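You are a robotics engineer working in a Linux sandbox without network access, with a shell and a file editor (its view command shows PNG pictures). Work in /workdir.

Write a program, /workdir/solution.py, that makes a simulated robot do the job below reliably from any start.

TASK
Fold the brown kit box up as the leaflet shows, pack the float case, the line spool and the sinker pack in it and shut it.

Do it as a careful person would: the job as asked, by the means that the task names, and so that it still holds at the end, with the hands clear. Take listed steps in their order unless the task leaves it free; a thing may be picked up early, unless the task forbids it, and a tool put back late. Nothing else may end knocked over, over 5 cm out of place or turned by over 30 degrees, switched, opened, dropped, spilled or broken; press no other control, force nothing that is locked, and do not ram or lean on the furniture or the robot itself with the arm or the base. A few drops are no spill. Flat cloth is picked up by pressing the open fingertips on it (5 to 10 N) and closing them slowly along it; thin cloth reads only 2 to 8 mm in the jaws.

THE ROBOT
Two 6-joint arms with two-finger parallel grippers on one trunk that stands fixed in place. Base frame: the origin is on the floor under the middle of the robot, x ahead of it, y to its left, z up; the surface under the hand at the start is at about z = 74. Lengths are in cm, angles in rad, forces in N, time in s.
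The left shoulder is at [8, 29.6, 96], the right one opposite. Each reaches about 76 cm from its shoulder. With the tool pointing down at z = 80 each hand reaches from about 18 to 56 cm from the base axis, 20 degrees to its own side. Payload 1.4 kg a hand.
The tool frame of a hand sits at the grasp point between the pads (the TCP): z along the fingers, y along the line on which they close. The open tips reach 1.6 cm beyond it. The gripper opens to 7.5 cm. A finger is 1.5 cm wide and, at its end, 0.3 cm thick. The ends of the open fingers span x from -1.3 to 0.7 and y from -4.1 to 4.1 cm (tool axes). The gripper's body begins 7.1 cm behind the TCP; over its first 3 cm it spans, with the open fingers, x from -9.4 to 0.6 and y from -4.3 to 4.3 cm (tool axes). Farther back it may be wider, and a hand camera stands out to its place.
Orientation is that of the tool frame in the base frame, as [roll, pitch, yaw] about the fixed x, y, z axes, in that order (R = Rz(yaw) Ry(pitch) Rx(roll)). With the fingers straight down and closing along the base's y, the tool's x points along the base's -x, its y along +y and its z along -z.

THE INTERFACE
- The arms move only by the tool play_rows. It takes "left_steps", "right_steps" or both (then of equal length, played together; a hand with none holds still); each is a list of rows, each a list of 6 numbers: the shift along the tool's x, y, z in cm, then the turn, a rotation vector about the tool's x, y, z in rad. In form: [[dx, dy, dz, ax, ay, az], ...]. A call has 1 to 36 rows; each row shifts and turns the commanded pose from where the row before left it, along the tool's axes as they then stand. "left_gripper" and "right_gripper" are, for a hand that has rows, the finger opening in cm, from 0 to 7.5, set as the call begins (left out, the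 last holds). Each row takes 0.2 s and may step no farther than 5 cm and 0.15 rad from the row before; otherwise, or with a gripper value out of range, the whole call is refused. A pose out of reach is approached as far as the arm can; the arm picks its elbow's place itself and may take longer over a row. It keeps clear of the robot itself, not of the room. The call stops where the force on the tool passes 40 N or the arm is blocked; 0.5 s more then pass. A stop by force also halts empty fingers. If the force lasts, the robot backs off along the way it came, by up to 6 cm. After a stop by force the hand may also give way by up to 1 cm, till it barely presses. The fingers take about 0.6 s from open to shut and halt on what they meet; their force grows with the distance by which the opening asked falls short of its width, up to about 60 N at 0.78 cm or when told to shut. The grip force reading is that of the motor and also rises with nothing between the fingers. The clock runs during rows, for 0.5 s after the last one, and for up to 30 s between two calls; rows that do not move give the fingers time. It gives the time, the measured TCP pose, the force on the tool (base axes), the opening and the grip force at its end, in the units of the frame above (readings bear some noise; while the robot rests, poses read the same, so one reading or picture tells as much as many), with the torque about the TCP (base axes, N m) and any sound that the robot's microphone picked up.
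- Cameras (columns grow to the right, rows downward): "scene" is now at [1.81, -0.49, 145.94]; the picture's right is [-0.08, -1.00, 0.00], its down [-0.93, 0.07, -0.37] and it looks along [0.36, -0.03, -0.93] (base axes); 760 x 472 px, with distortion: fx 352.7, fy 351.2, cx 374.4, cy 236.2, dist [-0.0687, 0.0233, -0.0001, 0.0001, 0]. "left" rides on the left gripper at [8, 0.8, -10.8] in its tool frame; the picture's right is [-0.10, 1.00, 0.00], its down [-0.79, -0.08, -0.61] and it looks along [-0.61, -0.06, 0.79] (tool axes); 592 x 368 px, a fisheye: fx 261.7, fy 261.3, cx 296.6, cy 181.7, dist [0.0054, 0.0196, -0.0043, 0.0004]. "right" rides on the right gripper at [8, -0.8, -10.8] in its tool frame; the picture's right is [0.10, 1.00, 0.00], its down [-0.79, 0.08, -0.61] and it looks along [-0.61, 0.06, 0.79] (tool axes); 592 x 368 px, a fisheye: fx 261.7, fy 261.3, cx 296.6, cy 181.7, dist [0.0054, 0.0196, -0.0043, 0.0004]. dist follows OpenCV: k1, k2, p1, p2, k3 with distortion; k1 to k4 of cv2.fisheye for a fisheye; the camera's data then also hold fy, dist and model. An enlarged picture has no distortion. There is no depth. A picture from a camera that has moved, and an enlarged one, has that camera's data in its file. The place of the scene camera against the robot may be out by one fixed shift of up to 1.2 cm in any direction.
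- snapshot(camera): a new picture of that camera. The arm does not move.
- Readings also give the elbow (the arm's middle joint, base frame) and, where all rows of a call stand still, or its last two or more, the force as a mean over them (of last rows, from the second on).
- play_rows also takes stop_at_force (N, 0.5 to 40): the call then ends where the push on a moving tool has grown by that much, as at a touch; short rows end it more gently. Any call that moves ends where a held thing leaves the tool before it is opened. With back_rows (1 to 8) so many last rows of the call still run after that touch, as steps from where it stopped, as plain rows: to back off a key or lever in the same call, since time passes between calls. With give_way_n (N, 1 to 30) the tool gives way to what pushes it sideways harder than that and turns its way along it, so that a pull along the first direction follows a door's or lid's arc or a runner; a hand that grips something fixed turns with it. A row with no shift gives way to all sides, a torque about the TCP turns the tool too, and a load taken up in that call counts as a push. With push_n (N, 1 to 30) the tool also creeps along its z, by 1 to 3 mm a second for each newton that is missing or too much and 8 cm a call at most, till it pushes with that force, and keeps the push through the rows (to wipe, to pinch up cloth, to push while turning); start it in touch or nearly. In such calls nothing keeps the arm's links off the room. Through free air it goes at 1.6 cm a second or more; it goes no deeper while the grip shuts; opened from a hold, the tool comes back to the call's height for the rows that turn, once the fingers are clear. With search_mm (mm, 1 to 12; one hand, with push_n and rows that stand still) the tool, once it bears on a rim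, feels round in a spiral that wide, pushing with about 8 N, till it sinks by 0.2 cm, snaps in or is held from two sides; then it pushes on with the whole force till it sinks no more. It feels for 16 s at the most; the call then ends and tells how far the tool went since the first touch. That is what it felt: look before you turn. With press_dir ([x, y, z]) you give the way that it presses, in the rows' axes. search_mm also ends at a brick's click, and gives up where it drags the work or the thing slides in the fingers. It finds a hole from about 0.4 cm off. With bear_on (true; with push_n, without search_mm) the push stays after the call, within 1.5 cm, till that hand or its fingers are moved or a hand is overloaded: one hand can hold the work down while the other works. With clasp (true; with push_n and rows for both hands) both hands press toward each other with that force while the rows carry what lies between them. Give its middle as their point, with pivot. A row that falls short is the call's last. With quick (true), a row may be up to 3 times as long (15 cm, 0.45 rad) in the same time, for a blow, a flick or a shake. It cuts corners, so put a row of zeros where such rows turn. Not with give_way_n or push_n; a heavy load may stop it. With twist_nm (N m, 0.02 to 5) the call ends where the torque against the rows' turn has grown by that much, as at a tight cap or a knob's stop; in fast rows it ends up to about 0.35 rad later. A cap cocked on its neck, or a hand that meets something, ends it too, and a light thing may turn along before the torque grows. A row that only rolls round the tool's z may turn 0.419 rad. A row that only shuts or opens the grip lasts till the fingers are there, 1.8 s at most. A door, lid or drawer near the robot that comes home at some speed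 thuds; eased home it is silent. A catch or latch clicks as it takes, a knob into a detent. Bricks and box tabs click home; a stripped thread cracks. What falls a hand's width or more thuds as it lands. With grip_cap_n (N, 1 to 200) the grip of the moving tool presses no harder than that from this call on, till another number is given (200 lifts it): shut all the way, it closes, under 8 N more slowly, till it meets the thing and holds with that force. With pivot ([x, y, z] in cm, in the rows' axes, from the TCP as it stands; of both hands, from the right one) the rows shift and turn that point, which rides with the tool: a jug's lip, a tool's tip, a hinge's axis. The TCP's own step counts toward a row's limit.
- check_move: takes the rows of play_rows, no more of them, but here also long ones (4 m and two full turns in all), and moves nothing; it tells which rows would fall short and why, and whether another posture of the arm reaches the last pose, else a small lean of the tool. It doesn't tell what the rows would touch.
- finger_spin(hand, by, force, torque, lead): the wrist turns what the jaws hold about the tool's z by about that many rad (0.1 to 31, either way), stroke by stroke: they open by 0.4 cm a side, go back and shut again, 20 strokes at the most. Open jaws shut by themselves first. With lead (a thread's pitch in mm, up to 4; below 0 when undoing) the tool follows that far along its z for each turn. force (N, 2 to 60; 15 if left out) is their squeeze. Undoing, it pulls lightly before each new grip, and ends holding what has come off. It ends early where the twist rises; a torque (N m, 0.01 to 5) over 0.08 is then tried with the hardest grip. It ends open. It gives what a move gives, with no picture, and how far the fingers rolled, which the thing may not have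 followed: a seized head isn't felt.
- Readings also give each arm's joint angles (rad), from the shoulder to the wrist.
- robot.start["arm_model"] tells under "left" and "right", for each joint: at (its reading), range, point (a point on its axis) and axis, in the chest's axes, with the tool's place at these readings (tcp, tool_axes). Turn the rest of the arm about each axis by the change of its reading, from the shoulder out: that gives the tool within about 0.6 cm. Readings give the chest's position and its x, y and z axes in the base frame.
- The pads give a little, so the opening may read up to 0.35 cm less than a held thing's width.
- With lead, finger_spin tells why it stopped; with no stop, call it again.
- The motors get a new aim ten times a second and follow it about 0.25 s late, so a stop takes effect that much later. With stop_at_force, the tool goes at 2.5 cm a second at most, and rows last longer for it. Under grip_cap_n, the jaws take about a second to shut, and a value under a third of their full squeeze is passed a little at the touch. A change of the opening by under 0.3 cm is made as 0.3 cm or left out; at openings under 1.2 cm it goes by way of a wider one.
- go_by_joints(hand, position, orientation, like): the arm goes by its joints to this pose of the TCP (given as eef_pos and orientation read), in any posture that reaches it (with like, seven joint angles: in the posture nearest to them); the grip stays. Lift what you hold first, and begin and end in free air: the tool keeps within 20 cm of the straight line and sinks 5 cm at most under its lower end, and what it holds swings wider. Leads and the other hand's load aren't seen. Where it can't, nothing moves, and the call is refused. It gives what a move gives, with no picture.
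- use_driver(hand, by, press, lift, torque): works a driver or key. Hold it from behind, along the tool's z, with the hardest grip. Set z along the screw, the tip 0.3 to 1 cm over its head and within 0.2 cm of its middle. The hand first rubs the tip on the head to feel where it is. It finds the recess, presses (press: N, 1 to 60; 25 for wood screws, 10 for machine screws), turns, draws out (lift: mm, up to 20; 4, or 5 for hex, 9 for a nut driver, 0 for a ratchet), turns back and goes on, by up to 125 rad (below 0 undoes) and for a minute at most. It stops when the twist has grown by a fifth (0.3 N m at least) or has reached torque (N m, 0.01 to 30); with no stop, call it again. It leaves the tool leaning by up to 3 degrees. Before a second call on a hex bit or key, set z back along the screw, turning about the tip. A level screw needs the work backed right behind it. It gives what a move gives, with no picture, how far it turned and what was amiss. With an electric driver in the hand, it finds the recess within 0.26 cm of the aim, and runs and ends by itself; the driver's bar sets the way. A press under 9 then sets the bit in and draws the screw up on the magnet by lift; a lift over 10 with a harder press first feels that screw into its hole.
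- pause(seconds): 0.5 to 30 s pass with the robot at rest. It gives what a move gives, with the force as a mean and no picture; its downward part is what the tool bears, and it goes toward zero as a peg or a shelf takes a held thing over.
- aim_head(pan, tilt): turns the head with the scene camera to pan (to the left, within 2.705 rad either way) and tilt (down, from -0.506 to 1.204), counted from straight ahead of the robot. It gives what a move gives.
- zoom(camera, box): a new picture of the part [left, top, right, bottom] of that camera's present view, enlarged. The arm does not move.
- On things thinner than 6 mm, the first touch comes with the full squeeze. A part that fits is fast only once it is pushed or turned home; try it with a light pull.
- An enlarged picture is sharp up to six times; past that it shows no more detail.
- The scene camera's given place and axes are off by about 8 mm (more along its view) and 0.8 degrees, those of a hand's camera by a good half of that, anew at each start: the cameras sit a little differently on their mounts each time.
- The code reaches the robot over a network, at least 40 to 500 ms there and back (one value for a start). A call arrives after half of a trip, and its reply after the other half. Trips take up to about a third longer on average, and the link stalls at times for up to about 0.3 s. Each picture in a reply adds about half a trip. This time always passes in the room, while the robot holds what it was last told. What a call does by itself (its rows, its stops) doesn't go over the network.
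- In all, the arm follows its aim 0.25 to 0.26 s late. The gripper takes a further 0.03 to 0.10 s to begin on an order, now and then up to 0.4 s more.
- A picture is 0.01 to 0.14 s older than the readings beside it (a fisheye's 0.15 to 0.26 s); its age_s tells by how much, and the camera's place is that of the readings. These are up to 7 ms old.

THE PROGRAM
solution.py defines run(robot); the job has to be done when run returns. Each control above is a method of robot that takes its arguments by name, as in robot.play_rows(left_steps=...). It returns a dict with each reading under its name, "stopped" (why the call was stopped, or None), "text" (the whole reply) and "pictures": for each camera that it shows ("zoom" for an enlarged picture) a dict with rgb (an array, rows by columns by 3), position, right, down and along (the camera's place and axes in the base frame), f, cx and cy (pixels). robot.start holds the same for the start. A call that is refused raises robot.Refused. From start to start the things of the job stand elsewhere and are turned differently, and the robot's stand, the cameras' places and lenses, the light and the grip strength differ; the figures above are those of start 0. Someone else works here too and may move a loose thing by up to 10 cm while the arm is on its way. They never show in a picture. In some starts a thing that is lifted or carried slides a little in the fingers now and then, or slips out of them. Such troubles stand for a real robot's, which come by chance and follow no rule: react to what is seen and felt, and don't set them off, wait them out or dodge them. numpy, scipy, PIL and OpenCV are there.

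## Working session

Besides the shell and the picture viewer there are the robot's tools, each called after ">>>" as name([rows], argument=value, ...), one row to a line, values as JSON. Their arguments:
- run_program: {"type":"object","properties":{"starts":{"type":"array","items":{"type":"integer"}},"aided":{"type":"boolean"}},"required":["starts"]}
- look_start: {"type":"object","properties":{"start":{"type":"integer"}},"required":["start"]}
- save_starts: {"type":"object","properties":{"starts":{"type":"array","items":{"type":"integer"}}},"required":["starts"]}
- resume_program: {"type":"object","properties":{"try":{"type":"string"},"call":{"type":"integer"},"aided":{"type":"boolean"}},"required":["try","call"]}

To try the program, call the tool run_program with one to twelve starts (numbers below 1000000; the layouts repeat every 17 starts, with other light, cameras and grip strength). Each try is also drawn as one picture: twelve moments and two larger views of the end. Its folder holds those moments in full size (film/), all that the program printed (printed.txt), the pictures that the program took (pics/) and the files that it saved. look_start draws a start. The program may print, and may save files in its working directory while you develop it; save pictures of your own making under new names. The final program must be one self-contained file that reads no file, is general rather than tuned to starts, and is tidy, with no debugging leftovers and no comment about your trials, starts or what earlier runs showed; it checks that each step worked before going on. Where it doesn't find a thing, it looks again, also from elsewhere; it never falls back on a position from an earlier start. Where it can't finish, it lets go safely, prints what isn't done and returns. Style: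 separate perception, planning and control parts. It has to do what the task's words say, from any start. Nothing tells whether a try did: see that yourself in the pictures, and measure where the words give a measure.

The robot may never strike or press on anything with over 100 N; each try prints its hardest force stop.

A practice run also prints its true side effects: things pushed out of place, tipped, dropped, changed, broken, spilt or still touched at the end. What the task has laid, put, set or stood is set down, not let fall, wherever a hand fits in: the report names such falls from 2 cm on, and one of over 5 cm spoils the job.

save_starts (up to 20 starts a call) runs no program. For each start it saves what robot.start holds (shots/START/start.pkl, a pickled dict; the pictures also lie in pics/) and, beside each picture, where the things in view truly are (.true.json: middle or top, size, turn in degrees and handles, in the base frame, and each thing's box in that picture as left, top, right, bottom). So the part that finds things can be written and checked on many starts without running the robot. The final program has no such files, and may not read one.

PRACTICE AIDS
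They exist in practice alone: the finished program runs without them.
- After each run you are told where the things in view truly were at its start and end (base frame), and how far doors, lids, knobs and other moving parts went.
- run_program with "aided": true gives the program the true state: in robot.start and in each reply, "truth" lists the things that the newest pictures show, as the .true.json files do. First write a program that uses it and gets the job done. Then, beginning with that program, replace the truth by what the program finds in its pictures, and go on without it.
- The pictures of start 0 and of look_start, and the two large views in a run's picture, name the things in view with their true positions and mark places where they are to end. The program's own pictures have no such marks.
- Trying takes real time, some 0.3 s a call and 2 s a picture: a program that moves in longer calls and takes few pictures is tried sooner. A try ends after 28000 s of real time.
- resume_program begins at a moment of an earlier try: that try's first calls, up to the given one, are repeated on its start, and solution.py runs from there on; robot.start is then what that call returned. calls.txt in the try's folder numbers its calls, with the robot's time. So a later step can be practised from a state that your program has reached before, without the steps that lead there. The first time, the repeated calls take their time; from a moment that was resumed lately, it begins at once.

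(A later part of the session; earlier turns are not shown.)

```bash
cd /workdir && cat dev/b.sh dev/dbg.py dev/off.py dev/brief.sh dev/ed.py; ls runs | tail -8
```

```text
#!/bin/bash
# b.sh [experiment|-] [run call]
cd /workdir
python3 - "$2" "$3" > tmp/state.py <<'P'
import sys,pickle,glob
if sys.argv[1]:
    d=glob.glob('runs/'+sys.argv[1]+'*')[0]; n=int(sys.argv[2])
    print('STATE =',repr((n,pickle.load(open(d+'/states.pkl','rb'))[n])))
else: print('STATE = None')
P
X="$1"; [ -z "$X" -o "$X" = "-" ] && X=/dev/null
cat src/[a-z]_*.py tmp/state.py dev/dbg.py "$X" > solution.py; python3 -c "import ast;ast.parse(open('solution.py').read())"

# ---- development only
import builtins, pickle, zlib, sys, time
np.set_printoptions(precision=2, suppress=True, linewidth=200)
_log=open('log.txt','w')
def print(*a,**k):
    builtins.print(*a,file=_log,**k); _log.flush()
def fmt(v,n=1): return '['+' '.join(f'{x:.{n}f}' for x in v)+']'
TRUE={'right side':'side+','left side':'side-','right front ear':'front ear+','left front ear':'front ear-','right back ear':'back ear+','left back ear':'back ear-',
 'front wall':'front','wall top':'top','inner wall':'inner','back wall':'back','lid':'lid','lid flap':'flap','right lid wing':'wing+','left lid wing':'wing-'}
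ABBR={'side+':'s+','side-':'s-','front ear+':'fe+','front ear-':'fe-','back ear+':'be+','back ear-':'be-','front':'F','top':'T','inner':'I','back':'B','lid':'L','flap':'fl','wing+':'w+','wing-':'w-'}
class Truth:
    def __init__(s): s.box=Box.on_table(0,0,0); s.tilt=0; s.items={}; s.shown={}
    def take(s,r):
        for t in r.get('truth',[]):
            n=t['name'].replace('brown kit box ','')
            if n in TRUE: s.box.angles[TRUE[n]]=t['now']
            elif n=='brown kit box': s.box=Box.on_table(*t['centre'][:2],t['yaw'],s.box.angles); s.tilt=t['tilt']; s.z=t['centre'][2]
            else: s.items[n]=t
        P=[];Q=[]; flat=Box((0,0,0),np.eye(3),s.box.angles)
        for t in r.get('truth',[]):
            n=t['name'].replace('brown kit box ','')
            if n in TRUE and PANELS[TRUE[n]][0] in ('base','side+','side-'):
                P.append(flat.on_panel(TRUE[n],*PANELS[TRUE[n]][1])); Q.append(t['pivot'])
            elif n=='brown kit box': P.append(vec(0,0,.15)); Q.append(t['centre'])
        if len(P)>3:
            P=np.array(P);Q=np.array(Q,float); R=Rotation.align_vectors(Q-Q.mean(0),P-P.mean(0))[0].as_matrix()
            o=Q.mean(0)-R@P.mean(0)
            s.box=Box(o,R,s.box.angles) if s.tilt>0.7 or o[2]>74.15 else Box.on_table(*o[:2],Box(o,R).yaw,s.box.angles)
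        else: s.box=Box(s.box.origin,s.box.R,s.box.angles)
        seen={TRUE.get(t['name'].replace('brown kit box ','')):t for t in r.get('truth',[])}
        piv={k:seen[k]['pivot'] for k in ('lid','flap','wing+','wing-') if k in seen}
        hid=[k for k in ('back','lid') if k not in seen]
        if piv and hid:
            def f(x):
                b=s.box.folded(dict(zip(hid,x)))
                return np.r_[np.concatenate([(s.box.R.T@(b.on_panel(k,*PANELS[k][1])-p))[1:] for k,p in piv.items() if k in('lid','flap')]+[[]]),(x-x0)/300]
            x0=np.array([s.box.angles[k] for k in hid]); s.box=s.box.folded(dict(zip(hid,least_squares(f,x0).x)))
    def text(s,full=False):
        o=' '.join(f'{ABBR[k]}={v:.0f}' for k,v in s.box.angles.items() if (full and abs(v)>0.5) or abs(v-s.shown.get(k,0))>0.9)
        s.shown.update({k:v for k,v in s.box.angles.items() if abs(v-s.shown.get(k,0))>0.9})
        b=f' B{fmt(s.box.origin[:2])}{s.box.yaw%360:.0f}'+(f'/{s.tilt:.0f}' if s.tilt else '')
        if b!=s.shown.get('b') or full: o+=b
        s.shown['b']=b; return o
truth=Truth()
class Spy:
    """wraps the robot: logs each call"""
    def __init__(s,robot):
        s.r=robot; s.start=dict(robot.start); s.Refused=robot.Refused; s.n=0; s.clock=0; truth.take(s.start); s.aided='truth' in s.start
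        if STATE: s.start.update(STATE_START); s.n=STATE[0]
    def __getattr__(s,name):
        def call(**k):
            r=getattr(s.r,name)(**k); s.n+=1; truth.take(r); s.clock=r.get('clock',s.clock)
            for p in r.get('pictures',{}).values(): p['n']=s.n; p['name']='zoom' if name=='zoom' else k.get('camera')
            if name=='play_rows':
                o=f"  #{s.n} {r['clock']:.0f}s"
                for h in HANDS:
                    if h+'_steps' in k:
                        A=JOB.arms; A.reply=r; p,R=A.pose(h); b=truth.box if s.aided else JOB.box
                        o+=f" {h[0]}{len(k[h+'_steps'])}{fmt(b.local(p+1.6*R[:,2]))} F{fmt(-b.R.T@r[h+'_ft_force'],0)} w{r[h+'_gripper_width']:.1f}/{r[h+'_finger_force']:.0f}"
                ex=[l[:90] for l in r['text'].split('\n') if 'out of reach' not in l and not l.startswith(('stopped','left_','right_','chest','head','clock','left joints','right joints','stops so','truth'))]
                print(o,truth.text() if s.aided else '',*ex)
            bad=[l for l in r['text'].split('\n') if 'out of reach' in l or l.startswith('stopped')]
            if bad: print('!!',s.n,*[l[:110] for l in bad],*[fmt(r[h+'_ft_force'],0) for h in HANDS])
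            return r
        return call
def bs(b): return f'({b.origin[0]:.1f},{b.origin[1]:.1f},{b.yaw%360:.0f})'
def angles(b): return ' '.join(f'{ABBR[k]}={v:.0f}' for k,v in b.angles.items() if abs(v)>2)
def plain(o):
    if isinstance(o,Box): return ('Box',o.origin,o.R,dict(o.angles))
    if isinstance(o,(Grip,Item,Press,Pick)): return (type(o).__name__,dict(o.__dict__))
    if isinstance(o,View): return ('View',{k:v for k,v in o.lens.items() if k!='rgb'},o.eye,o.axes,o.cast)
    if isinstance(o,dict): return {k:plain(v) for k,v in o.items()}
    if isinstance(o,(list,tuple)): return type(o)(plain(v) for v in o)
    return o
def unplain(o):
    if isinstance(o,dict): return {k:unplain(v) for k,v in o.items()}
    if isinstance(o,tuple) and o and isinstance(o[0],str):
        if o[0]=='Box': return Box(*o[1:])
        g=object.__new__(globals()[o[0]]); g.__dict__.update(o[1]); return g
    return o
SAVED={}; LOOKS=[]
def save_state(J,step):
    A=J.arms
    SAVED[A.robot.n]=zlib.compress(pickle.dumps(plain(dict(aim=A.aim,sent=A.sent,heading=A.heading,box=None if J.box is NO_BOX else J.box,grips=J.grips,angles=truth.box.angles,
        cal={h:A.calibration[h].errors for h in HANDS},items=J.room.items,top=np.packbits(J.room.table.inside>0),press=J.press,packed=J.packed,loads=J.room.loads,
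        casts=J.eyes.casts,scene=J.eyes.scene_error,step=step,reply={k:v for k,v in A.reply.items() if k not in ('pictures','truth','arm_model')},
        start={k:v for k,v in A.robot.start.items() if k not in ('pictures','truth')}))))
    pickle.dump(SAVED,open('states.pkl','wb'))
def restore(J,S):
    A=J.arms; A.reply=S['reply']
    A.recalibrate({h:Calibration(A.models[h],S['cal'][h]) for h in HANDS})
    A.aim,A.sent,A.heading,J.box=S['aim'],S['sent'],S['heading'],S['box'] or NO_BOX; J.grips.update(S['grips'])
    J.room.table=Table(np.unpackbits(S['top'])[:MAP.shape[0]*MAP.shape[1]].reshape(MAP.shape)>0); J.room.items=S['items']; J.room.loads=S['loads']
    J.press,J.packed,J.eyes.casts,J.eyes.scene_error=S['press'],S['packed'],S['casts'],S['scene']
    truth.box.angles.update(S['angles'])
S0=unplain(pickle.loads(zlib.decompress(STATE[1]))) if STATE else None
STATE_START=S0 and S0['start']
def box_error(b,t):
    d=t.local(b.origin); w=np.degrees(rotvec(t.R.T@b.R))
    return f'{fmt(d)}{fmt(w,0)} '+' '.join(f'{ABBR[k]}{b.angles[k]-t.angles[k]:+.0f}' for k in CREASES if abs(b.angles[k]-t.angles[k])>3.5)
_follow=follow_box
def follow_box(views,top,box,doubt,holds,tolerance):
    R=JOB.arms.robot; t=Box(truth.box.origin,truth.box.R,truth.box.angles)
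    LOOKS.append(plain(dict(n=R.n,views=views,box=box,doubt=doubt,holds=holds,truth=t if R.aided else None,top=np.packbits(top))))
    pickle.dump(LOOKS,open('looks.pkl','wb'))
    b=_follow(views,top,box,doubt,holds,tolerance); m=Evidence(views[0][0],top).misfit(b)
    print(f' look #{R.n} mis{m:.0f}',*(['err',box_error(b,t),'| prior',box_error(box,t)[:30]] if R.aided else [bs(b),'moved',box_error(b,box)]))
    return b
_note=Seeing.note_item
def note_item(J,view,score,item):
    ok=_note(J,view,score,item); t=truth.items.get(item.name); it=J.room.items.get(item.name)
    print(f'  item #{J.arms.robot.n} {item.name[:6]} {score:.2f} {ok}',*([fmt(it.centre[:2]),f'{it.yaw:.0f}'] if ok else []),*(['true',fmt(t['centre']),t['yaw']] if t else [])); return ok
Seeing.note_item=note_item
_calibrate=calibrate
def calibrate(kin,sightings,box):
    r=_calibrate(kin,sightings,box); pickle.dump(plain((sightings,box,truth.box)),open('cal.pkl','wb'))
    print(' cal misfits',fmt(r[2]),'err',box_error(r[1],truth.box),*[fmt(np.degrees(r[0][h].zeros)) for h in HANDS]); return r
_attempt=attempt
def attempt(J,step,**k):
    i=J.todo.index(step); save_state(J,i); t0=time.process_time()
    print(f'== {i} {J.names[i]} #{J.arms.robot.n} {J.arms.robot.clock:.0f}s',bs(J.box),*([truth.text(True)] if J.arms.robot.aided else [angles(J.box)]))
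    if i>=STOP_AT: raise SystemError('stop')
    return _attempt(J,step,**k)
_Job=Job; STOP_AT=99
class Job(_Job):
    def __init__(J,robot):
        global JOB
        super().__init__(robot); JOB=J
        if S0: restore(J,S0); J.eyes.view('scene')
    def steps(J):
        s=super().steps(); J.names,J.todo=[a for a,_ in s],[b for _,b in s]
        return s[S0['step']:] if S0 else s
    def let_go(J):
        if not (sys.exc_info()[0] is SystemError): super().let_go()
_run=run
def run(robot):
    try: _run(Spy(robot))
    except Exception:
        import traceback; print(*[l.strip()[:110] for l in traceback.format_exc().split('\n')[-40:] if l.startswith('  File') or not l.startswith(' ')][-7:],sep='\n')
    print('END',JOB.arms.robot.n,f'{JOB.arms.robot.clock:.0f}s cpu {time.process_time():.0f}',truth.text(True))
# offline import of the library
import glob,pickle,sys,json,time
src=''.join(open(f).read() for f in sorted(glob.glob('/workdir/src/[a-z]_*.py')))
exec(compile(src,'src','exec'))
np.set_printoptions(precision=2, suppress=True, linewidth=200)
def start(n): return pickle.load(open(f'/workdir/shots/{n}/start.pkl','rb'))
class Fake:
    def __init__(s,n): s.start=start(n)
def things(n): return {t['name']:t for f in glob.glob(f'/workdir/shots/{n}/pics/*.true.json') for t in json.load(open(f))['things']}
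TOPS=pickle.load(open('/workdir/dev/tops.pkl','rb'))
for n,(m,dx,dy) in {3:(5,0,0),13:(6,-2,0),14:(2,-4,0),15:(7,0,5),16:(7,0,10)}.items(): TOPS.setdefault(n,np.roll(TOPS[m],(2*dx,2*dy),(0,1)))
def setup(n):
    T=things(n); b=T['brown kit box']; A=Arms(Fake(n))
    room=Room(A.kinematics,Table(TOPS[n])); room.items={k:Item(k,*T[k]['centre'][:2],T[k]['yaw']) for k in Item.SIZES}
    return A,room,Box.on_table(*b['centre'][:2],b['yaw'])
def bs(b): return f'({b.origin[0]:.0f},{b.origin[1]:.0f},{b.yaw%360:.0f})'
def unplain(o):
    if isinstance(o,dict): return {k:unplain(v) for k,v in o.items()}
    if isinstance(o,(tuple,list)) and o and isinstance(o[0],str) and o[0] in ('Box','Grip','Item','Press','Pick'):
        if o[0]=='Box': return Box(*o[1:])
        g=object.__new__(globals()[o[0]]); g.__dict__.update(o[1]); return g
    if isinstance(o,(tuple,list)): return type(o)(unplain(v) for v in o)
    return o
def fmt(v,n=1): return '['+' '.join(f'{x:.{n}f}' for x in v)+']'
def rundir(tag): return glob.glob('/workdir/runs/'+tag)[0]
import zlib
def load_state(tag,n=None,step=None):
    A={k:unplain(pickle.loads(zlib.decompress(v))) for k,v in pickle.load(open(rundir(tag)+'/states.pkl','rb')).items()}
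    S=A[n] if n is not None else [s for s in A.values() if s['step']==step][0]
    class R: start=S['start']
    J=Job(R); a=J.arms; a.reply=S['reply']; a.recalibrate({h:Calibration(a.models[h],S['cal'][h]) for h in HANDS})
    a.aim,a.sent,J.box=S['aim'],S['sent'],S['box']; J.grips.update(S['grips']); J.press,J.packed=S['press'],S['packed']
    J.room.table=Table(np.unpackbits(S['top'])[:MAP.shape[0]*MAP.shape[1]].reshape(MAP.shape)>0); J.room.items=S['items']; J.S=S
    return J
def why(room,box,st,beside=None):
    centres,radii=st.balls; near=centres[:-7]; r=radii[:-7]; f=box.distance(near[:18],st.touching)-r[:18]
    o={'room':st.room,'plate':st.from_plate().min(),'table':(near[18:,2]-TABLE_Z-r[18:]).min(),'boxF':f.min(),'boxH':(box.distance(near[18:])-r[18:]).min(),
       'leaf':(room.table.clearance(near)-r).min(),'items':min([(i.distance(near)-r).min() for i in room.items.values()]+[99])}
    if beside is not None:
        c,q=beside.balls; o['arm']=(np.linalg.norm(centres[:,None]-c,axis=2)-radii[:,None]-q).min()
    return ' '.join(f'{k}={v:.2f}' for k,v in o.items() if v<(0.25 if k=='room' else 5 if k=='arm' else 2))
from PIL import Image
def picture(path):
    p=json.load(open(path[:-4]+'.json')); p=p.get('camera',p) if isinstance(p.get('camera'),dict) else p; p['rgb']=np.array(Image.open(path).convert('RGB')); return p
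def calibrated(J,path):
    p=picture(path); v=View(p); h=path[:-4].split('_')[-1]
    if h in ('scene','zoom'): return v.moved(*J.S['scene'])
    p0=json.load(open(path.rsplit('/',1)[0]+f'/000_{h}.json')); s=J.S['start']; t0=vec(*s[h+'_eef_pos']); R0=Rotation.from_euler('xyz',s[h+'_orientation']).as_matrix()
    A0=np.array([p0[a] for a in ('right','down','along')]).T; R=Rotation.from_matrix(v.axes@np.linalg.inv(A0)@R0).as_matrix(); t=v.eye-R@R0.T@(vec(*p0['position'])-t0)
    return v.moved(*J.arms.calibration[h].view((t,R),J.arms.models[h].solve((t,R))[0]))
#!/bin/bash
# brief.sh RUN : logs without the per-call lines
for d in /workdir/runs/$1*; do echo "--- $(basename $d)"; grep -v '^  #' $d/log.txt | grep -v '^  item.*True' | cut -c1-${2:-150}; done
def edit(p,*pairs):
    s=open(p).read()
    for a,b in zip(pairs[::2],pairs[1::2]):
        if isinstance(a,tuple): a=s[s.index(a[0]):s.index(a[1],s.index(a[0])) if a[1] else None]
        assert a in s,a
        s=s.replace(a,b)
    open(p,'w').write(s)
053_start0
053_start15
053_start3
053_start8
054_start0
054_start15
054_start3
054_start8
```

```bash
cd /workdir && sed -n 1,110p src/c_vision.py && sed -n 275,360p src/c_vision.py
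```

```text
# ======================================================================================
# The things to pack, and the table
# ======================================================================================

class Item:
    """A thing to pack, lying flat."""

    SIZES = {"float case": (12.5, 4.2, 1.8), "line spool": (5.4, 5.4, 1.7), "sinker pack": (5.8, 4.4, 1.8)}

    def __init__(self, name, x, y, yaw, floor=0.0):
        self.name, self.size, self.yaw = name, vec(*self.SIZES[name]), yaw
        self.centre, self.R = vec(x, y, TABLE_Z + floor + self.size[2] / 2), turn(UP, yaw)

    def outline(self):
        grid = np.array(list(itertools.product(np.linspace(-0.5, 0.5, 5), (-0.5, 0.5), (-0.5, 0.5))))
        return self.centre + (grid * self.size) @ self.R.T

    def distance(self, points):
        return np.linalg.norm(np.maximum(abs((points - self.centre) @ self.R) - self.size / 2, 0), axis=1)


class Grid:
    """Cells on a level plane, in rows along x and columns along y."""

    def __init__(self, low, high, z, density):
        self.low, self.density = vec(*low[:2]), density
        x, y = np.meshgrid(*(np.arange(a, b, 1 / density) for a, b in zip(low[:2], high[:2])), indexing="ij")
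        self.points, self.shape = np.stack([x, y, np.full(x.shape, z)], -1), x.shape

    def cells(self, points):
        return (points[..., :2] - self.low) * self.density

    def read(self, values, points):
        row, column = np.clip(np.rint(self.cells(points)), 0, np.subtract(self.shape, 1)).astype(int).T
        return values[row, column].T

    def cover(self, solids, eye):
        """The cells that convex solids, each given by its corners, hide from an eye."""
        mask = np.zeros(self.shape, np.uint8)
        for corners in solids:
            shadow = eye + (corners - eye) * ((self.points[0, 0, 2] - eye[2]) / np.minimum(corners[:, 2:] - eye[2], -1))
            cv2.fillConvexPoly(mask, cv2.convexHull(np.rint(8 * self.cells(shadow)[:, ::-1]).astype(np.int32)), 1, shift=3)
        return mask > 0

    def depth(self, mask):
        """How far each cell lies inside a mask."""
        return cv2.distanceTransform(mask.astype(np.uint8), cv2.DIST_L2, 5) / self.density


MAP = Grid((10, -80), (100, 80), TABLE_Z, 2)


class Table:
    """The table top: its near edge, the foot of the leaflet at its back, and the lower things that stand there."""

    CLUTTER_HEIGHT = 11

    def __init__(self, top):
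        x, y = MAP.points[..., 0], MAP.points[..., 1]
        columns = top.sum(0) > 20 * MAP.density
        near, far = np.where(top, x, np.inf).min(0), np.where(top, x, -np.inf).max(0)
        self.edge, self.back = np.median(near[columns]), np.percentile(far[columns & (abs(y[0] - 5) < 15)], 35)
        self.top = top & (x > self.edge + 1)
        self.inside, self.from_clutter = MAP.depth(top), MAP.depth(top | (x < self.edge + 25) | ~columns)

    def margin(self, points):
        """How far points lie inside the free part of the top."""
        return MAP.read(self.inside, points)

    def clearance(self, points):
        """How far points are from the things at the back."""
        height = points[:, 2] - TABLE_Z
        return np.minimum(self.back - 1 + np.maximum(height, 0) / 5 - points[:, 0],
                          np.hypot(MAP.read(self.from_clutter, points), np.maximum(height - self.CLUTTER_HEIGHT, 0)))


# ======================================================================================
# Perception: pictures
# ======================================================================================

class View:
    """A picture and its camera.  Colours are measured against the green table's; `hue` is 0 there and 1 on card."""

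    def __init__(self, picture, cast=None):
        self.lens, self.eye = picture, np.array(picture["position"], float)
        self.axes = np.array([picture[axis] for axis in ("right", "down", "along")], float).T
        rgb = cv2.GaussianBlur(picture["rgb"].astype(np.float32), (0, 0), 0.7) + 4
        red, green, blue = np.log(rgb).transpose(2, 0, 1)
        table = (2 * green - red - blue > 0.18) & (abs(red - green + 0.2) < 0.19) & (green > np.log(50))
        self.cast = cast = [np.median((part - green)[table]) for part in (red, blue)] if table.mean() > 0.04 else cast or (-0.16, -0.13)
        self.light, self.hue, self.blue = green, (red - green - cast[0]) / 0.35, (blue - green - cast[1]) / 0.35
        self.hue[(rgb[..., 0] > 250) & (self.hue > 0.3) & (self.blue < 0.1)] = 1
        self.redness = rgb[..., 0] - rgb[..., 1] * np.exp(cast[0])

    def moved(self, shift, R):
        """This view with its camera turned by `R` about the base frame's origin and then shifted."""
        view = copy.copy(self)
        view.eye, view.axes = shift + R @ self.eye, R @ self.axes
        return view

    def pixels(self, points):
        x, y, z = np.moveaxis((points - self.eye) @ self.axes, -1, 0)
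        lens, k = self.lens, self.lens.get("dist")
        if lens.get("model") == "fisheye":
            r = np.hypot(x, y) + 1e-12
            t = np.arctan2(r, z)
            scale = t * np.polyval([*k[::-1], 1], np.minimum(t * t, 2.5)) / r
        else:
            _, score, _, (column, row) = cv2.minMaxLoc(scores)
            options.append((score - abs(degrees) / 2, turned.moved(vec(row - pad, column - pad, 0) / MAP.density)))
        return max(options, key=lambda option: option[0])[1]

    def bend(self, box, doubts):
        """The box with each crease in turn at the angle that fits best."""
        for name, doubt in doubts.items():
            options = [(self.cells[MAP.cover(box.folded({name: angle}).solids(), self.eye)].sum()
                        - abs(angle - box.angles[name]) * 10 / doubt, angle) for angle in (box.angles[name], *range(0, 111, 10))]
            box = box.folded({name: max(options)[1]})
        return box


def follow_box(views, top, box, doubt, holds, tolerance):
    """Fit the box from where it was believed to be; if that leaves a misfit in the first view, search for it there."""
    evidence, best = Evidence(views[0][0], top), fit_box(views, box, doubt, holds)[0]
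    unsure = {name: value for name, value in zip(CREASES, doubt[6:]) if value > 5}
    for _ in range(2):
        if evidence.misfit(best) > tolerance:
            box = evidence.bend(evidence.place(box, range(-42, 43, 6), 14), unsure)
            best = min(best, fit_box(views, box, doubt, holds, 2.5)[0], key=evidence.misfit)
    if evidence.misfit(best) > 4 * tolerance:
        raise Trouble("the box does not look as it should")
    return best


# ======================================================================================
# Perception: the things to pack, by the colours of their tops
# ======================================================================================

def item_pattern(name, yaw, sight, density):
    """The (lightness, redness, blueness) of an item that is seen along `sight`, as a small map, and its mask."""
    length, width, height = Item.SIZES[name]
    half = np.ceil((np.hypot(length, width) / 2 + 0.5) * density) / density
    cells, white = Grid((-half, -half), (half + 0.01, half + 0.01), 0, density).points, (0.95, 0.25, 0.3)

    def patch(length, width, u=0.0, v=0.0, depth=0.0):
        return (abs((cells - sight * depth / sight[2]) @ turn(UP, yaw) - (u, v, 0))[..., :2] < (length / 2, width / 2)).all(2)

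    if name == "float case":
        parts = [(patch(length, width), (0.3, 0.1, 0.1)), (patch(length - 0.4, width - 0.4, depth=height - 0.1), (-0.7, 0.2, 0.55)),
                 *((patch(3.4, 1.3, -3.7, v, height / 2), (0.9, 0.3, -0.7)) for v in (-0.9, 0.9)), (patch(5.1, 3.7, 3.3), white)]
    elif name == "line spool":
        top, foot = (np.linalg.norm((cells - sight * depth / sight[2])[..., :2], axis=2) for depth in (0, height))
        parts = [(top < 3.2, (-0.1, 0, 0)), (foot < length / 2, (-0.9, 0.05, -0.4)), (top < length / 2, (-0.5, 0.15, -0.05)),
                 (top < 2.25, (0.95, 0.3, -0.3))]
    else:
        parts = [(patch(length, width), (-0.9, 1.4, 0.1)), (patch(4.7, 3.2), white)]
    pattern = np.zeros(cells.shape, np.float32)
    for where, colour in parts:
        pattern[where] = colour
    return cv2.GaussianBlur(pattern, (0, 0), 0.15 * density), pattern.any(2).astype(np.float32)


def correlate(image, pattern):
    return cv2.matchTemplate(image.astype(np.float32), pattern.astype(np.float32), cv2.TM_CCORR)


def find_item(view, table, name, near, radius, yaws, floor=0.0, density=3):
    """How well an item fits the picture (1 at best, 0 for bare table) at its best place round `near`, and the item there."""
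    length, _, height = Item.SIZES[name]
    span = radius + length / 2 + 2
    grid = Grid(vec(*near[:2]) - span, vec(*near[:2]) + span, TABLE_Z + floor + height, density)
    light, hue, blue = map(np.nan_to_num, view.read(grid.points, view.light, view.hue, view.blue))
    light, hue, blue = (cv2.GaussianBlur(part, (0, 0), 0.12 * density)
                        for part in (np.maximum(light - 4, -0.7) / 0.35, np.clip(hue / 2, -0.3, 1.5), np.clip(blue, -1, 1)))
    tints, off_table, found = np.dstack([hue, blue]), table.margin(grid.points) < 1, []
    for yaw in [0] if name == "line spool" else yaws:
        pattern, mask = item_pattern(name, yaw, grid.points.mean((0, 1)) - view.eye, density)
        shades, tint = (pattern[..., 0] - np.average(pattern[..., 0], weights=mask)) * mask, pattern[..., 1:] * mask[..., None]
        spread = correlate(light ** 2, mask) - correlate(light, mask) ** 2 / mask.sum() + 0.1 * mask.sum()
        by_shade = correlate(light, shades) / np.sqrt(spread * (shades ** 2).sum())
        by_tint = correlate(tints, tint) / np.sqrt(correlate(hue ** 2 + blue ** 2 + 0.005, mask) * (tint ** 2).sum())
        inner = (slice(len(mask) // 2, -(len(mask) // 2)),) * 2
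        _, score, _, (column, row) = cv2.minMaxLoc(by_shade * (1 + by_tint) / 2 - off_table[inner])
        found.append((score, Item(name, *grid.points[inner][row, column, :2], yaw, floor)))
    return max(found, key=lambda pair: pair[0])


def search_item(view, table, name):
    """The same for the whole table."""
    return max((find_item(view, table, name, ((table.edge + table.back) / 2, y), 25, range(0, 360, 15)) for y in (-42, 0, 42)),
               key=lambda pair: pair[0])
```

```bash
cd /workdir && for s in 0 8; do echo "--- $s"; awk '/^== 10/{f=1} f{print} /^== 11|trouble/{if(f)exit}' runs/054_start$s/log.txt | cut -c1-150 | head -36; done
```

```text
--- 0
== 10 lock the inner wall #220 431s (33.3,3.2,180) F=50 T=1 I=1 L=14 fl=21 s+=82 w+=1 fe+=85 be+=92 s-=92 fe-=88 be-=86 B[33.2 3.1]180
  #221 435s l13[-0.6 -18.6 3.5] F[-0 -0 -0] w4.8/0 
 look #223 mis0 err [-0.0 -0.0 -0.0][0 -0 -0] fl+5 fe--4 be-+6 | prior [-0.1 -0.1 0.0][0 0 -0] fl+4 f
  #224 442s l27[0.0 -7.4 3.9] F[-0 -0 -10] w4.8/2 F=86 T=81 I=16 s+=87 fe+=92 fe-=90
  #225 444s l3[-0.1 -6.8 4.4] F[2 2 -2] w4.2/0 F=87 I=12 fe+=93
  #226 446s l3[-0.1 -6.7 3.5] F[0 0 -4] w3.6/2 F=88 T=96 I=18 s+=90 fe+=91
  #227 447s l3[-0.1 -6.7 3.0] F[-2 1 -5] w3.4/2 T=98 I=28
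  #228 448s l3[-0.2 -6.8 2.4] F[-1 2 -6] w3.0/3 I=46 fe+=90
  #229 450s l3[-0.4 -7.6 2.5] F[-0 -1 1] w2.0/4 I=62
  #230 451s l1[-0.3 -7.6 2.5] F[-2 4 0] w1.6/56 F=90 T=84 I=80 s+=89
  #231 452s l3[-0.4 -7.4 2.4] F[-1 0 -4] w2.2/2 T=86 I=70 B[33.3 3.1]180
  #232 454s l1[-0.4 -7.6 2.4] F[-1 3 -8] w1.5/58 T=78 I=89
  #233 456s l3[-0.7 -7.4 1.9] F[0 -0 -3] w2.2/1 T=82 I=78
  #234 457s l1[-0.7 -7.7 1.9] F[-1 5 -8] w1.4/52 F=90 T=72 I=100
  #235 458s l3[-0.7 -7.5 1.9] F[-1 -1 -1] w2.2/1 T=73 I=90
  #236 460s l1[-0.7 -7.9 1.8] F[-1 1 -5] w0.8/60 T=71 I=109
  #237 461s l1[-0.7 -7.9 1.8] F[-1 0 -4] w0.9/13 
  #238 462s l2[-0.6 -7.9 1.7] F[1 0 -9] w0.9/12 
  #239 464s l2[-0.5 -7.9 1.6] F[1 -2 -14] w0.9/14 T=73 I=107
!! 239 left hand out of reach, approached as far as the arm can: row 2 (row 2: the arm would meet the robot's body; s [1 -2 14] [-2 -1 26]
trouble: left hand out of reach
--- 8
== 10 lock the inner wall #193 354s (35.8,0.1,180) F=51 T=1 I=1 L=14 fl=20 s+=80 w+=1 fe+=85 be+=91 s-=92 fe-=89 be-=87 B[36.0 0.0]181
  #194 356s l10[-0.2 -18.3 3.8] F[0 -0 0] w4.8/0 
 look #196 mis0 err [0.3 -0.0 -0.0][-0 0 -0] B-4 L+6 fe--4 be-+5 | prior [0.2 -0.1 0.0][0 0 -0] B-4 L+5
  #197 363s l27[0.3 -7.4 3.7] F[1 -0 -6] w4.8/2 F=90 T=71 I=31 s+=87 fe+=96
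  #198 364s l3[0.3 -6.7 4.2] F[1 1 -4] w4.3/0 I=28 fe+=95
  #199 365s l3[0.3 -6.8 3.8] F[-1 3 -7] w3.7/2 T=74 I=39 fe+=94
  #200 366s l3[0.2 -6.8 2.7] F[-0 1 -6] w3.3/2 T=78 I=59 s+=88 fe+=92
  #201 368s l3[0.2 -6.9 1.9] F[1 1 -1] w2.9/3 T=80 I=72 B[36.0 -0.0]181
  #202 369s l3[-0.1 -7.6 2.2] F[-0 -1 2] w2.0/2 T=81 I=80 fe+=91
  #203 370s l1[-0.1 -8.0 2.3] F[-1 -0 -0] w0.8/57 T=69 I=111 fe+=90 fe-=90
  #204 371s l1[-0.1 -8.0 2.3] F[-1 -0 0] w0.9/14 
  #205 372s l2[0.1 -8.1 2.2] F[1 -0 -13] w0.9/12 
  #206 373s l2[0.2 -8.1 1.9] F[1 -1 -13] w0.9/13 
  #207 374s l2[0.4 -8.2 1.0] F[3 -1 -13] w0.9/12 T=71 I=109
  #208 375s l3[0.1 -8.0 1.0] F[-2 1 -1] w0.9/12 
  #209 376s l3[-0.3 -7.8 1.9] F[-0 -1 -0] w2.2/1 F=89 T=65 I=101
  #210 377s l1[-0.3 -8.0 1.9] F[0 0 -1] w0.8/58 F=90 T=71 I=110
  #211 379s l1[-0.3 -8.0 1.9] F[1 0 0] w0.9/12 
  #212 380s l2[-0.1 -8.0 1.7] F[0 -0 -12] w0.9/13 
  #213 380s l2[0.0 -8.2 1.4] F[0 -0 -14] w0.9/13 
  #214 382s l2[0.2 -8.2 0.5] F[1 -1 -14] w0.9/13 T=72 I=108
  #215 383s l3[-0.2 -8.1 0.6] F[-2 1 1] w0.9/12 
  #216 384s l3[-0.2 -8.0 1.4] F[0 -1 -0] w2.2/0 I=107
  #217 385s l1[-0.3 -8.0 1.5] F[0 0 -0] w0.8/57 I=108
  #218 386s l1[-0.3 -8.1 1.5] F[-1 2 -0] w0.9/12 
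  #219 387s l2[-0.1 -8.0 1.4] F[0 -0 -12] w0.9/12  B[36.0 0.0]181
  #220 388s l2[0.2 -8.1 1.0] F[-0 1 -12] w0.9/14 
  #221 389s l2[0.3 -8.1 0.2] F[1 -1 -16] w0.9/13 T=73
  #222 390s l3[-0.0 -7.9 0.4] F[-1 1 -0] w0.9/12 
  #223 392s l3[-0.2 -8.0 1.5] F[0 -0 0] w2.2/0 I=106
  #224 392s l1[-0.2 -8.0 1.5] F[1 1 -0] w0.8/57 I=108
  #225 394s l1[-0.1 -8.0 1.5] F[-1 1 0] w0.9/12 
  #226 395s l2[0.1 -7.9 1.4] F[1 1 -12] w0.9/12 
  #227 396s l2[0.1 -8.1 0.9] F[1 -1 -14] w0.9/14 
  #228 397s l2[0.4 -8.1 0.2] F[2 -1 -14] w0.9/12 
  #229 398s l3[-0.1 -8.1 0.4] F[-1 1 1] w0.9/12  B[36.1 0.0]181
```

```bash
cd /workdir && for s in 15; do echo "--- $s"; awk '/^== 10/{f=1} f{print} /^== 11|trouble/{if(f)exit}' runs/054_start$s/log.txt | cut -c1-150 | head -30; done
```

```text
--- 15
== 10 lock the inner wall #192 382s (39.8,-3.3,0) F=50 T=1 I=1 L=13 fl=20 s+=92 fe+=88 be+=85 s-=79 w-=1 fe-=85 be-=92 B[39.6 -3.4]360
  #193 385s r9[0.8 -18.6 3.7] F[0 0 -0] w4.8/0 
 look #195 mis0 err [0.2 0.0 -0.0][0 -0 0] fl+4 fe+-4 be++7 | prior [0.2 0.0 0.0][0 0 0] fe+-4 be+
  #196 392s r27[0.5 -7.6 3.9] F[-1 -1 -6] w4.8/2 F=87 T=37 I=70 fe+=90 s-=82 fe-=89 B[39.6 -3.3]360
  #197 394s r3[0.4 -6.8 4.4] F[-1 1 -1] w4.2/1 F=89 T=36 I=65 fe-=92
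  #198 395s r3[0.4 -6.6 4.1] F[-0 1 -3] w3.9/0 T=35 I=76 fe-=93
  #199 397s r3[0.4 -6.6 3.5] F[0 2 -9] w3.2/3 F=90 T=32 I=94 be+=84 s-=83 fe-=92
  #200 398s r3[0.4 -6.8 3.6] F[-2 1 -1] w2.9/4 F=90 T=34 I=101 L=14 s+=88 fe-=90
!! 200 stopped in row 2 (right hand): the held thing left the tool; the commanded pose is now the measured one [-1 0 2] [2 -1 1]
  #201 400s l4[-1.2 3.7 -0.5] F[2 3 -23] w0.0/44 s+=92 be+=77 s-=84 B[39.6 -3.2]360
  #202 401s r2[0.4 -6.6 2.7] F[1 4 -11] w2.9/4 F=90 T=36 I=108 fe-=91
  #203 403s r3[0.6 -7.3 2.8] F[1 0 -2] w2.2/3 F=90 T=39 I=115 s+=89 be+=75 s-=86 fe-=90 B[39.7 -3.2]360
!! 203 stopped in row 3 (right hand): the held thing left the tool; the commanded pose is now the measured one [-0 -1 0] [-1 -0 2]
  #204 404s l4[-1.5 3.5 -0.5] F[1 3 -23] w0.0/44 T=38 s+=92 be+=70
  #205 405s r1[0.7 -7.4 2.9] F[2 -2 -1] w2.2/2 
  #206 407s r1[0.7 -7.9 2.8] F[2 -2 -2] w0.8/50 F=91 T=53 I=124 s-=87
  #207 408s r1[0.7 -7.9 2.8] F[1 0 -2] w0.9/13 T=55 I=122
  #208 409s r2[0.6 -7.9 2.6] F[1 -0 -10] w0.9/12 T=56
  #209 410s r2[0.5 -7.9 2.5] F[-0 -1 -13] w0.9/12 T=57 I=121
  #210 411s r2[0.3 -8.0 2.1] F[-0 -2 -18] w0.9/14 T=59
  #211 412s r3[0.7 -7.9 2.4] F[-0 -2 -2] w0.9/12 I=120
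  #212 414s r3[0.9 -7.4 2.4] F[-0 0 -2] w2.2/1 F=89 T=49 I=109
  #213 415s r1[0.9 -7.9 2.3] F[0 -1 -2] w0.8/57 F=91 T=56 I=124 B[39.7 -3.1]360
  #214 417s r1[0.9 -7.9 2.3] F[2 -0 -1] w0.9/13 T=57 I=121
  #215 418s r2[0.8 -7.9 2.1] F[-1 0 -9] w0.9/13 T=58
  #216 419s r2[0.7 -7.8 2.0] F[1 1 -14] w0.9/12 T=60 I=120
  #217 420s r2[0.5 -7.9 1.6] F[-1 -1 -16] w0.9/13 
  #218 421s r3[0.9 -7.8 1.9] F[0 0 -3] w0.9/12 
  #219 423s r3[1.0 -7.5 1.9] F[-0 -2 -1] w2.2/0 F=89 T=51 I=111
  #220 424s r1[1.0 -8.0 1.9] F[1 -2 1] w0.8/58 F=91 T=56 I=123
```

```bash
cd /workdir && grep -h -B3 -i "click" runs/054_start0/log.txt | cut -c1-200 | head -20; grep -l -i "click" runs/0*/log.txt | head -20
```

```text
  #261 500s l3[0.6 -7.4 2.6] F[-0 1 -0] w3.8/0 
  #262 502s l3[0.3 -7.0 2.1] F[-2 1 -1] w3.4/0 
  #263 503s l3[0.2 -6.9 1.5] F[-1 0 1] w3.0/0 
  #264 505s l3[-0.4 -8.1 2.3] F[-0 -0 1] w2.2/0  heard: click, click
runs/044_start3/log.txt
runs/050_start3/log.txt
runs/054_start0/log.txt
runs/054_start15/log.txt
runs/054_start8/log.txt
```

```bash
cd /workdir && grep -h -B2 "heard" runs/044_start3/log.txt runs/050_start3/log.txt runs/054_start{8,15}/log.txt | cut -c1-160 | head -20;  awk '/trouble: left hand out/{f=1} f{print} /^== 11/{if(f)exit}' runs/054_start0/log.txt | cut -c1-140 | head -32
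```

```text
#172 362s l[-0.0 -7.9 2.2] F[1 -1 0] w0.9/14 F=90 T=69 I=111 L=14 fl=15 s+=88 w+=1 fe+=90 be+=84 s-=89 fe-=90 be-=86 B[40.0 0.9]180
#173 363s l[0.1 -7.9 2.1] F[2 0 -9] w0.9/12 T=72 I=108
#174 365s l[0.3 -8.1 1.5] F[2 -1 -15] w1.0/12 T=81 I=100 heard: click, click
--
#139 296s l[-0.3 -8.0 2.0] F[-0 1 -5] w0.9/14 
#140 297s l[-0.1 -8.0 1.9] F[0 -1 -13] w0.9/14 T=73 I=107
#141 298s l[-0.1 -8.1 1.6] F[2 -0 -14] w0.9/12 T=80 I=100 heard: click, click
trouble: left hand out of reach
  #240 465s r3[0.5 3.0 0.9] F[3 1 1] w0.0/46 T=76 I=104
  #241 467s r5[0.6 3.3 8.3] F[-1 -1 1] w0.0/46 
  #242 468s l1[0.7 -8.8 0.2] F[1 -1 -6] w3.0/1 F=90 T=78 I=101 B[33.3 3.2]180
  #243 469s l4[0.7 -8.8 0.2] F[2 -1 -5] w3.0/0 
!! 243 left hand out of reach, approached as far as the arm can: row 1 (row 1: the arm would meet the robot's body; s [2 -1 5] [0 1 0]
  #244 473s l14[5.4 -37.5 25.2] F[-0 -0 -0] w3.0/0 L=15 B[32.0 5.5]184
  #245 477s r18[11.5 46.5 24.6] F[-0 1 1] w0.0/46 
 look #248 mis0 err [-0.1 -0.1 -0.0][0 0 -0] T-22 I-66 fe+-5 fe--4 be-+6 | prior [-1.1 2.4 0.0][0 0 -4] F-37 T-
  item #249 float  0.62 True [36.2 37.5] 342 true [36.0 37.2 74.9] -15.0
  item #249 line s 0.76 True [49.1 39.2] 0 true [48.9 38.9 74.8] -88.0
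  item #249 sinker 0.84 True [33.6 -32.1] 105 true [33.6 -32.0 74.9] -76.0
  #250 483s r15[0.1 2.6 6.8] F[1 0 -1] w0.0/46 
 look #253 mis0 err [-0.1 -0.1 -0.0][0 -0 -0] T-21 I-66 fe+-5 fe--4 be-+6 | prior [-0.1 -0.1 0.0][0 0 -0] T-22 I
  #254 486s r5[-0.1 2.5 0.6] F[0 -0 -0] w0.0/46 
  #255 487s r4[0.1 3.3 0.0] F[-1 -0 -24] w0.0/46 
  #256 491s l12[-1.1 -6.6 7.2] F[-0 -1 -1] w4.8/0 
 look #258 mis0 err [-0.0 -0.2 -0.0][0 -0 -0] T-20 I-65 fe+-5 fe--4 be-+6 | prior [-0.1 -0.1 0.0][0 0 -0] T-21 I
  #259 498s l27[1.2 -9.2 2.5] F[-1 -2 -2] w4.8/1 T=80 I=99 s-=89
  #260 499s l3[0.7 -7.6 3.4] F[-0 1 0] w4.2/0 
  #261 500s l3[0.6 -7.4 2.6] F[-0 1 -0] w3.8/0 
  #262 502s l3[0.3 -7.0 2.1] F[-2 1 -1] w3.4/0 
  #263 503s l3[0.2 -6.9 1.5] F[-1 0 1] w3.0/0 
  #264 505s l3[-0.4 -8.1 2.3] F[-0 -0 1] w2.2/0  heard: click, click
  #265 506s l1[-0.4 -8.1 2.3] F[1 -2 -0] w0.9/60 
  #266 507s l1[-0.4 -8.1 2.3] F[0 -0 -0] w0.9/12 
  #267 508s l2[-0.4 -8.1 2.3] F[-0 -0 -0] w0.9/12 
  #268 510s l1[-0.4 -8.1 2.3] F[1 -0 0] w2.4/0 
  #269 511s l3[-0.1 -7.9 2.2] F[-0 -1 -0] w2.4/0 
  #270 512s l1[-0.1 -7.9 2.2] F[1 -1 -1] w0.9/60 
  #271 513s r2[0.1 3.0 0.6] F[0 -0 1] w0.0/46 
  #272 515s r5[0.3 3.3 8.3] F[-1 0 1] w0.0/47 
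```

```bash
cd /workdir && cat dev/t36.py dev/t29.py dev/t22.py
```

```text
exec(open('/workdir/dev/off.py').read())
def test(v,T,n,tag,truths=None,radius=9):
    o=[]
    for k in Item.SIZES:
        t=(truths or things(n))[k]; c=vec(*t['centre'])
        px=v.pixels(c)
        if not (20<px[0]<v.hue.shape[1]-20 and 20<px[1]<v.hue.shape[0]-20): continue
        s,it=find_item(v,T,k,c,2.5,t['yaw']+np.arange(0,360,15)); f,fine=find_item(v,T,k,it.centre,1.5,it.yaw+np.arange(-12,13,3),density=7)
        T2=copy.copy(T); T2.inside=T.inside*np.all([Item(j,*u['centre'][:2],u['yaw']).distance(MAP.points.reshape(-1,3)).reshape(MAP.shape)>2.5 for j,u in things(n).items() if j in Item.SIZES],0)
        b,bad=search_item(v,T2,k); b2=find_item(v,T2,k,bad.centre,1.5,bad.yaw+np.arange(-12,13,3),density=7)[0]
        o.append(f'{k[:2]} {s:.2f}/{f:.2f} {np.linalg.norm((fine.centre-c)[:2]):.1f} {((fine.yaw-t["yaw"]+90)%180-90)*(k[0]!="l"):.0f} ~{b:.2f}/{b2:.2f}')
    print(tag,' | '.join(o))
if __name__=='__main__':
  for n in (0,1,2,4,5,6,7,8,9,10,11,12): test(View(pickle.load(open(f'runs/052_start{n}/survey.pkl','rb'))['scene']),Table(TOPS[n]),n,n)
  J=load_state('054_start0',step=17)
  for f in sorted(glob.glob('runs/054_start0/pics/*_left.png')):
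    if int(f[-12:-9]) in range(385,410) or '467' in f: test(calibrated(J,f),J.room.table,0,f[-12:-4])
exec(open("/workdir/dev/t22.py").read().rsplit("if __name__",1)[0])
_p=plan_side_wall
def plan_side_wall(room,box,handle,side):
    try: return _p(room,box,handle,side)
    except Trouble:
        for cost,place in sorted(places(room,box,middle(room,box)),key=lambda p:p[0])[:8]:
            for d in (15,0,-20):
                st=place.rolled(side,d); print(bs(place),d,round(cost,2),round(room.crowding(st),2),why(room,st,room.holding(handle,st),None))
        raise
trial(12)
src_=open('/workdir/dev/fake.py').read().split("if __name__")[0]; exec(src_)
def why(room,box,st,beside):
    centres,radii=st.balls; near=centres[:-7]; r=radii[:-7]
    o={'room':st.room,'plate':st.from_plate().min(),'table':(near[:,2]-TABLE_Z-r).min(),'boxF':(box.distance(near[:18])-r[:18]).min(),'boxH':(box.distance(near[18:])-r[18:]).min(),
       'leaf':(room.table.clearance(near)-r).min(),'items':min([(i.distance(near)-r).min() for i in room.items.values()]+[99])}
    if beside is not None:
        c,q=beside.balls; o['arm']=(np.linalg.norm(centres[:,None]-c,axis=2)-radii[:,None]-q).min()
    return ' '.join(f'{k}={v:.2f}' for k,v in o.items())
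_route=route
def route(room,box,hand,a,b,opening,beside):
    try: return _route(room,box,hand,a,b,opening,beside)
    except Trouble:
        print('  opening',opening,bs(box))
        for n,p in (('a',a),('b',b)):
            st=room.stance(hand,p,opening); print('  ',n,p[0],p[1][:,2],st.joints,why(room,box,st,beside))
        print('   other',beside.pose[0])
        raise
if __name__=='__main__':
  for n in map(int,sys.argv[1:]): trial(n)
```

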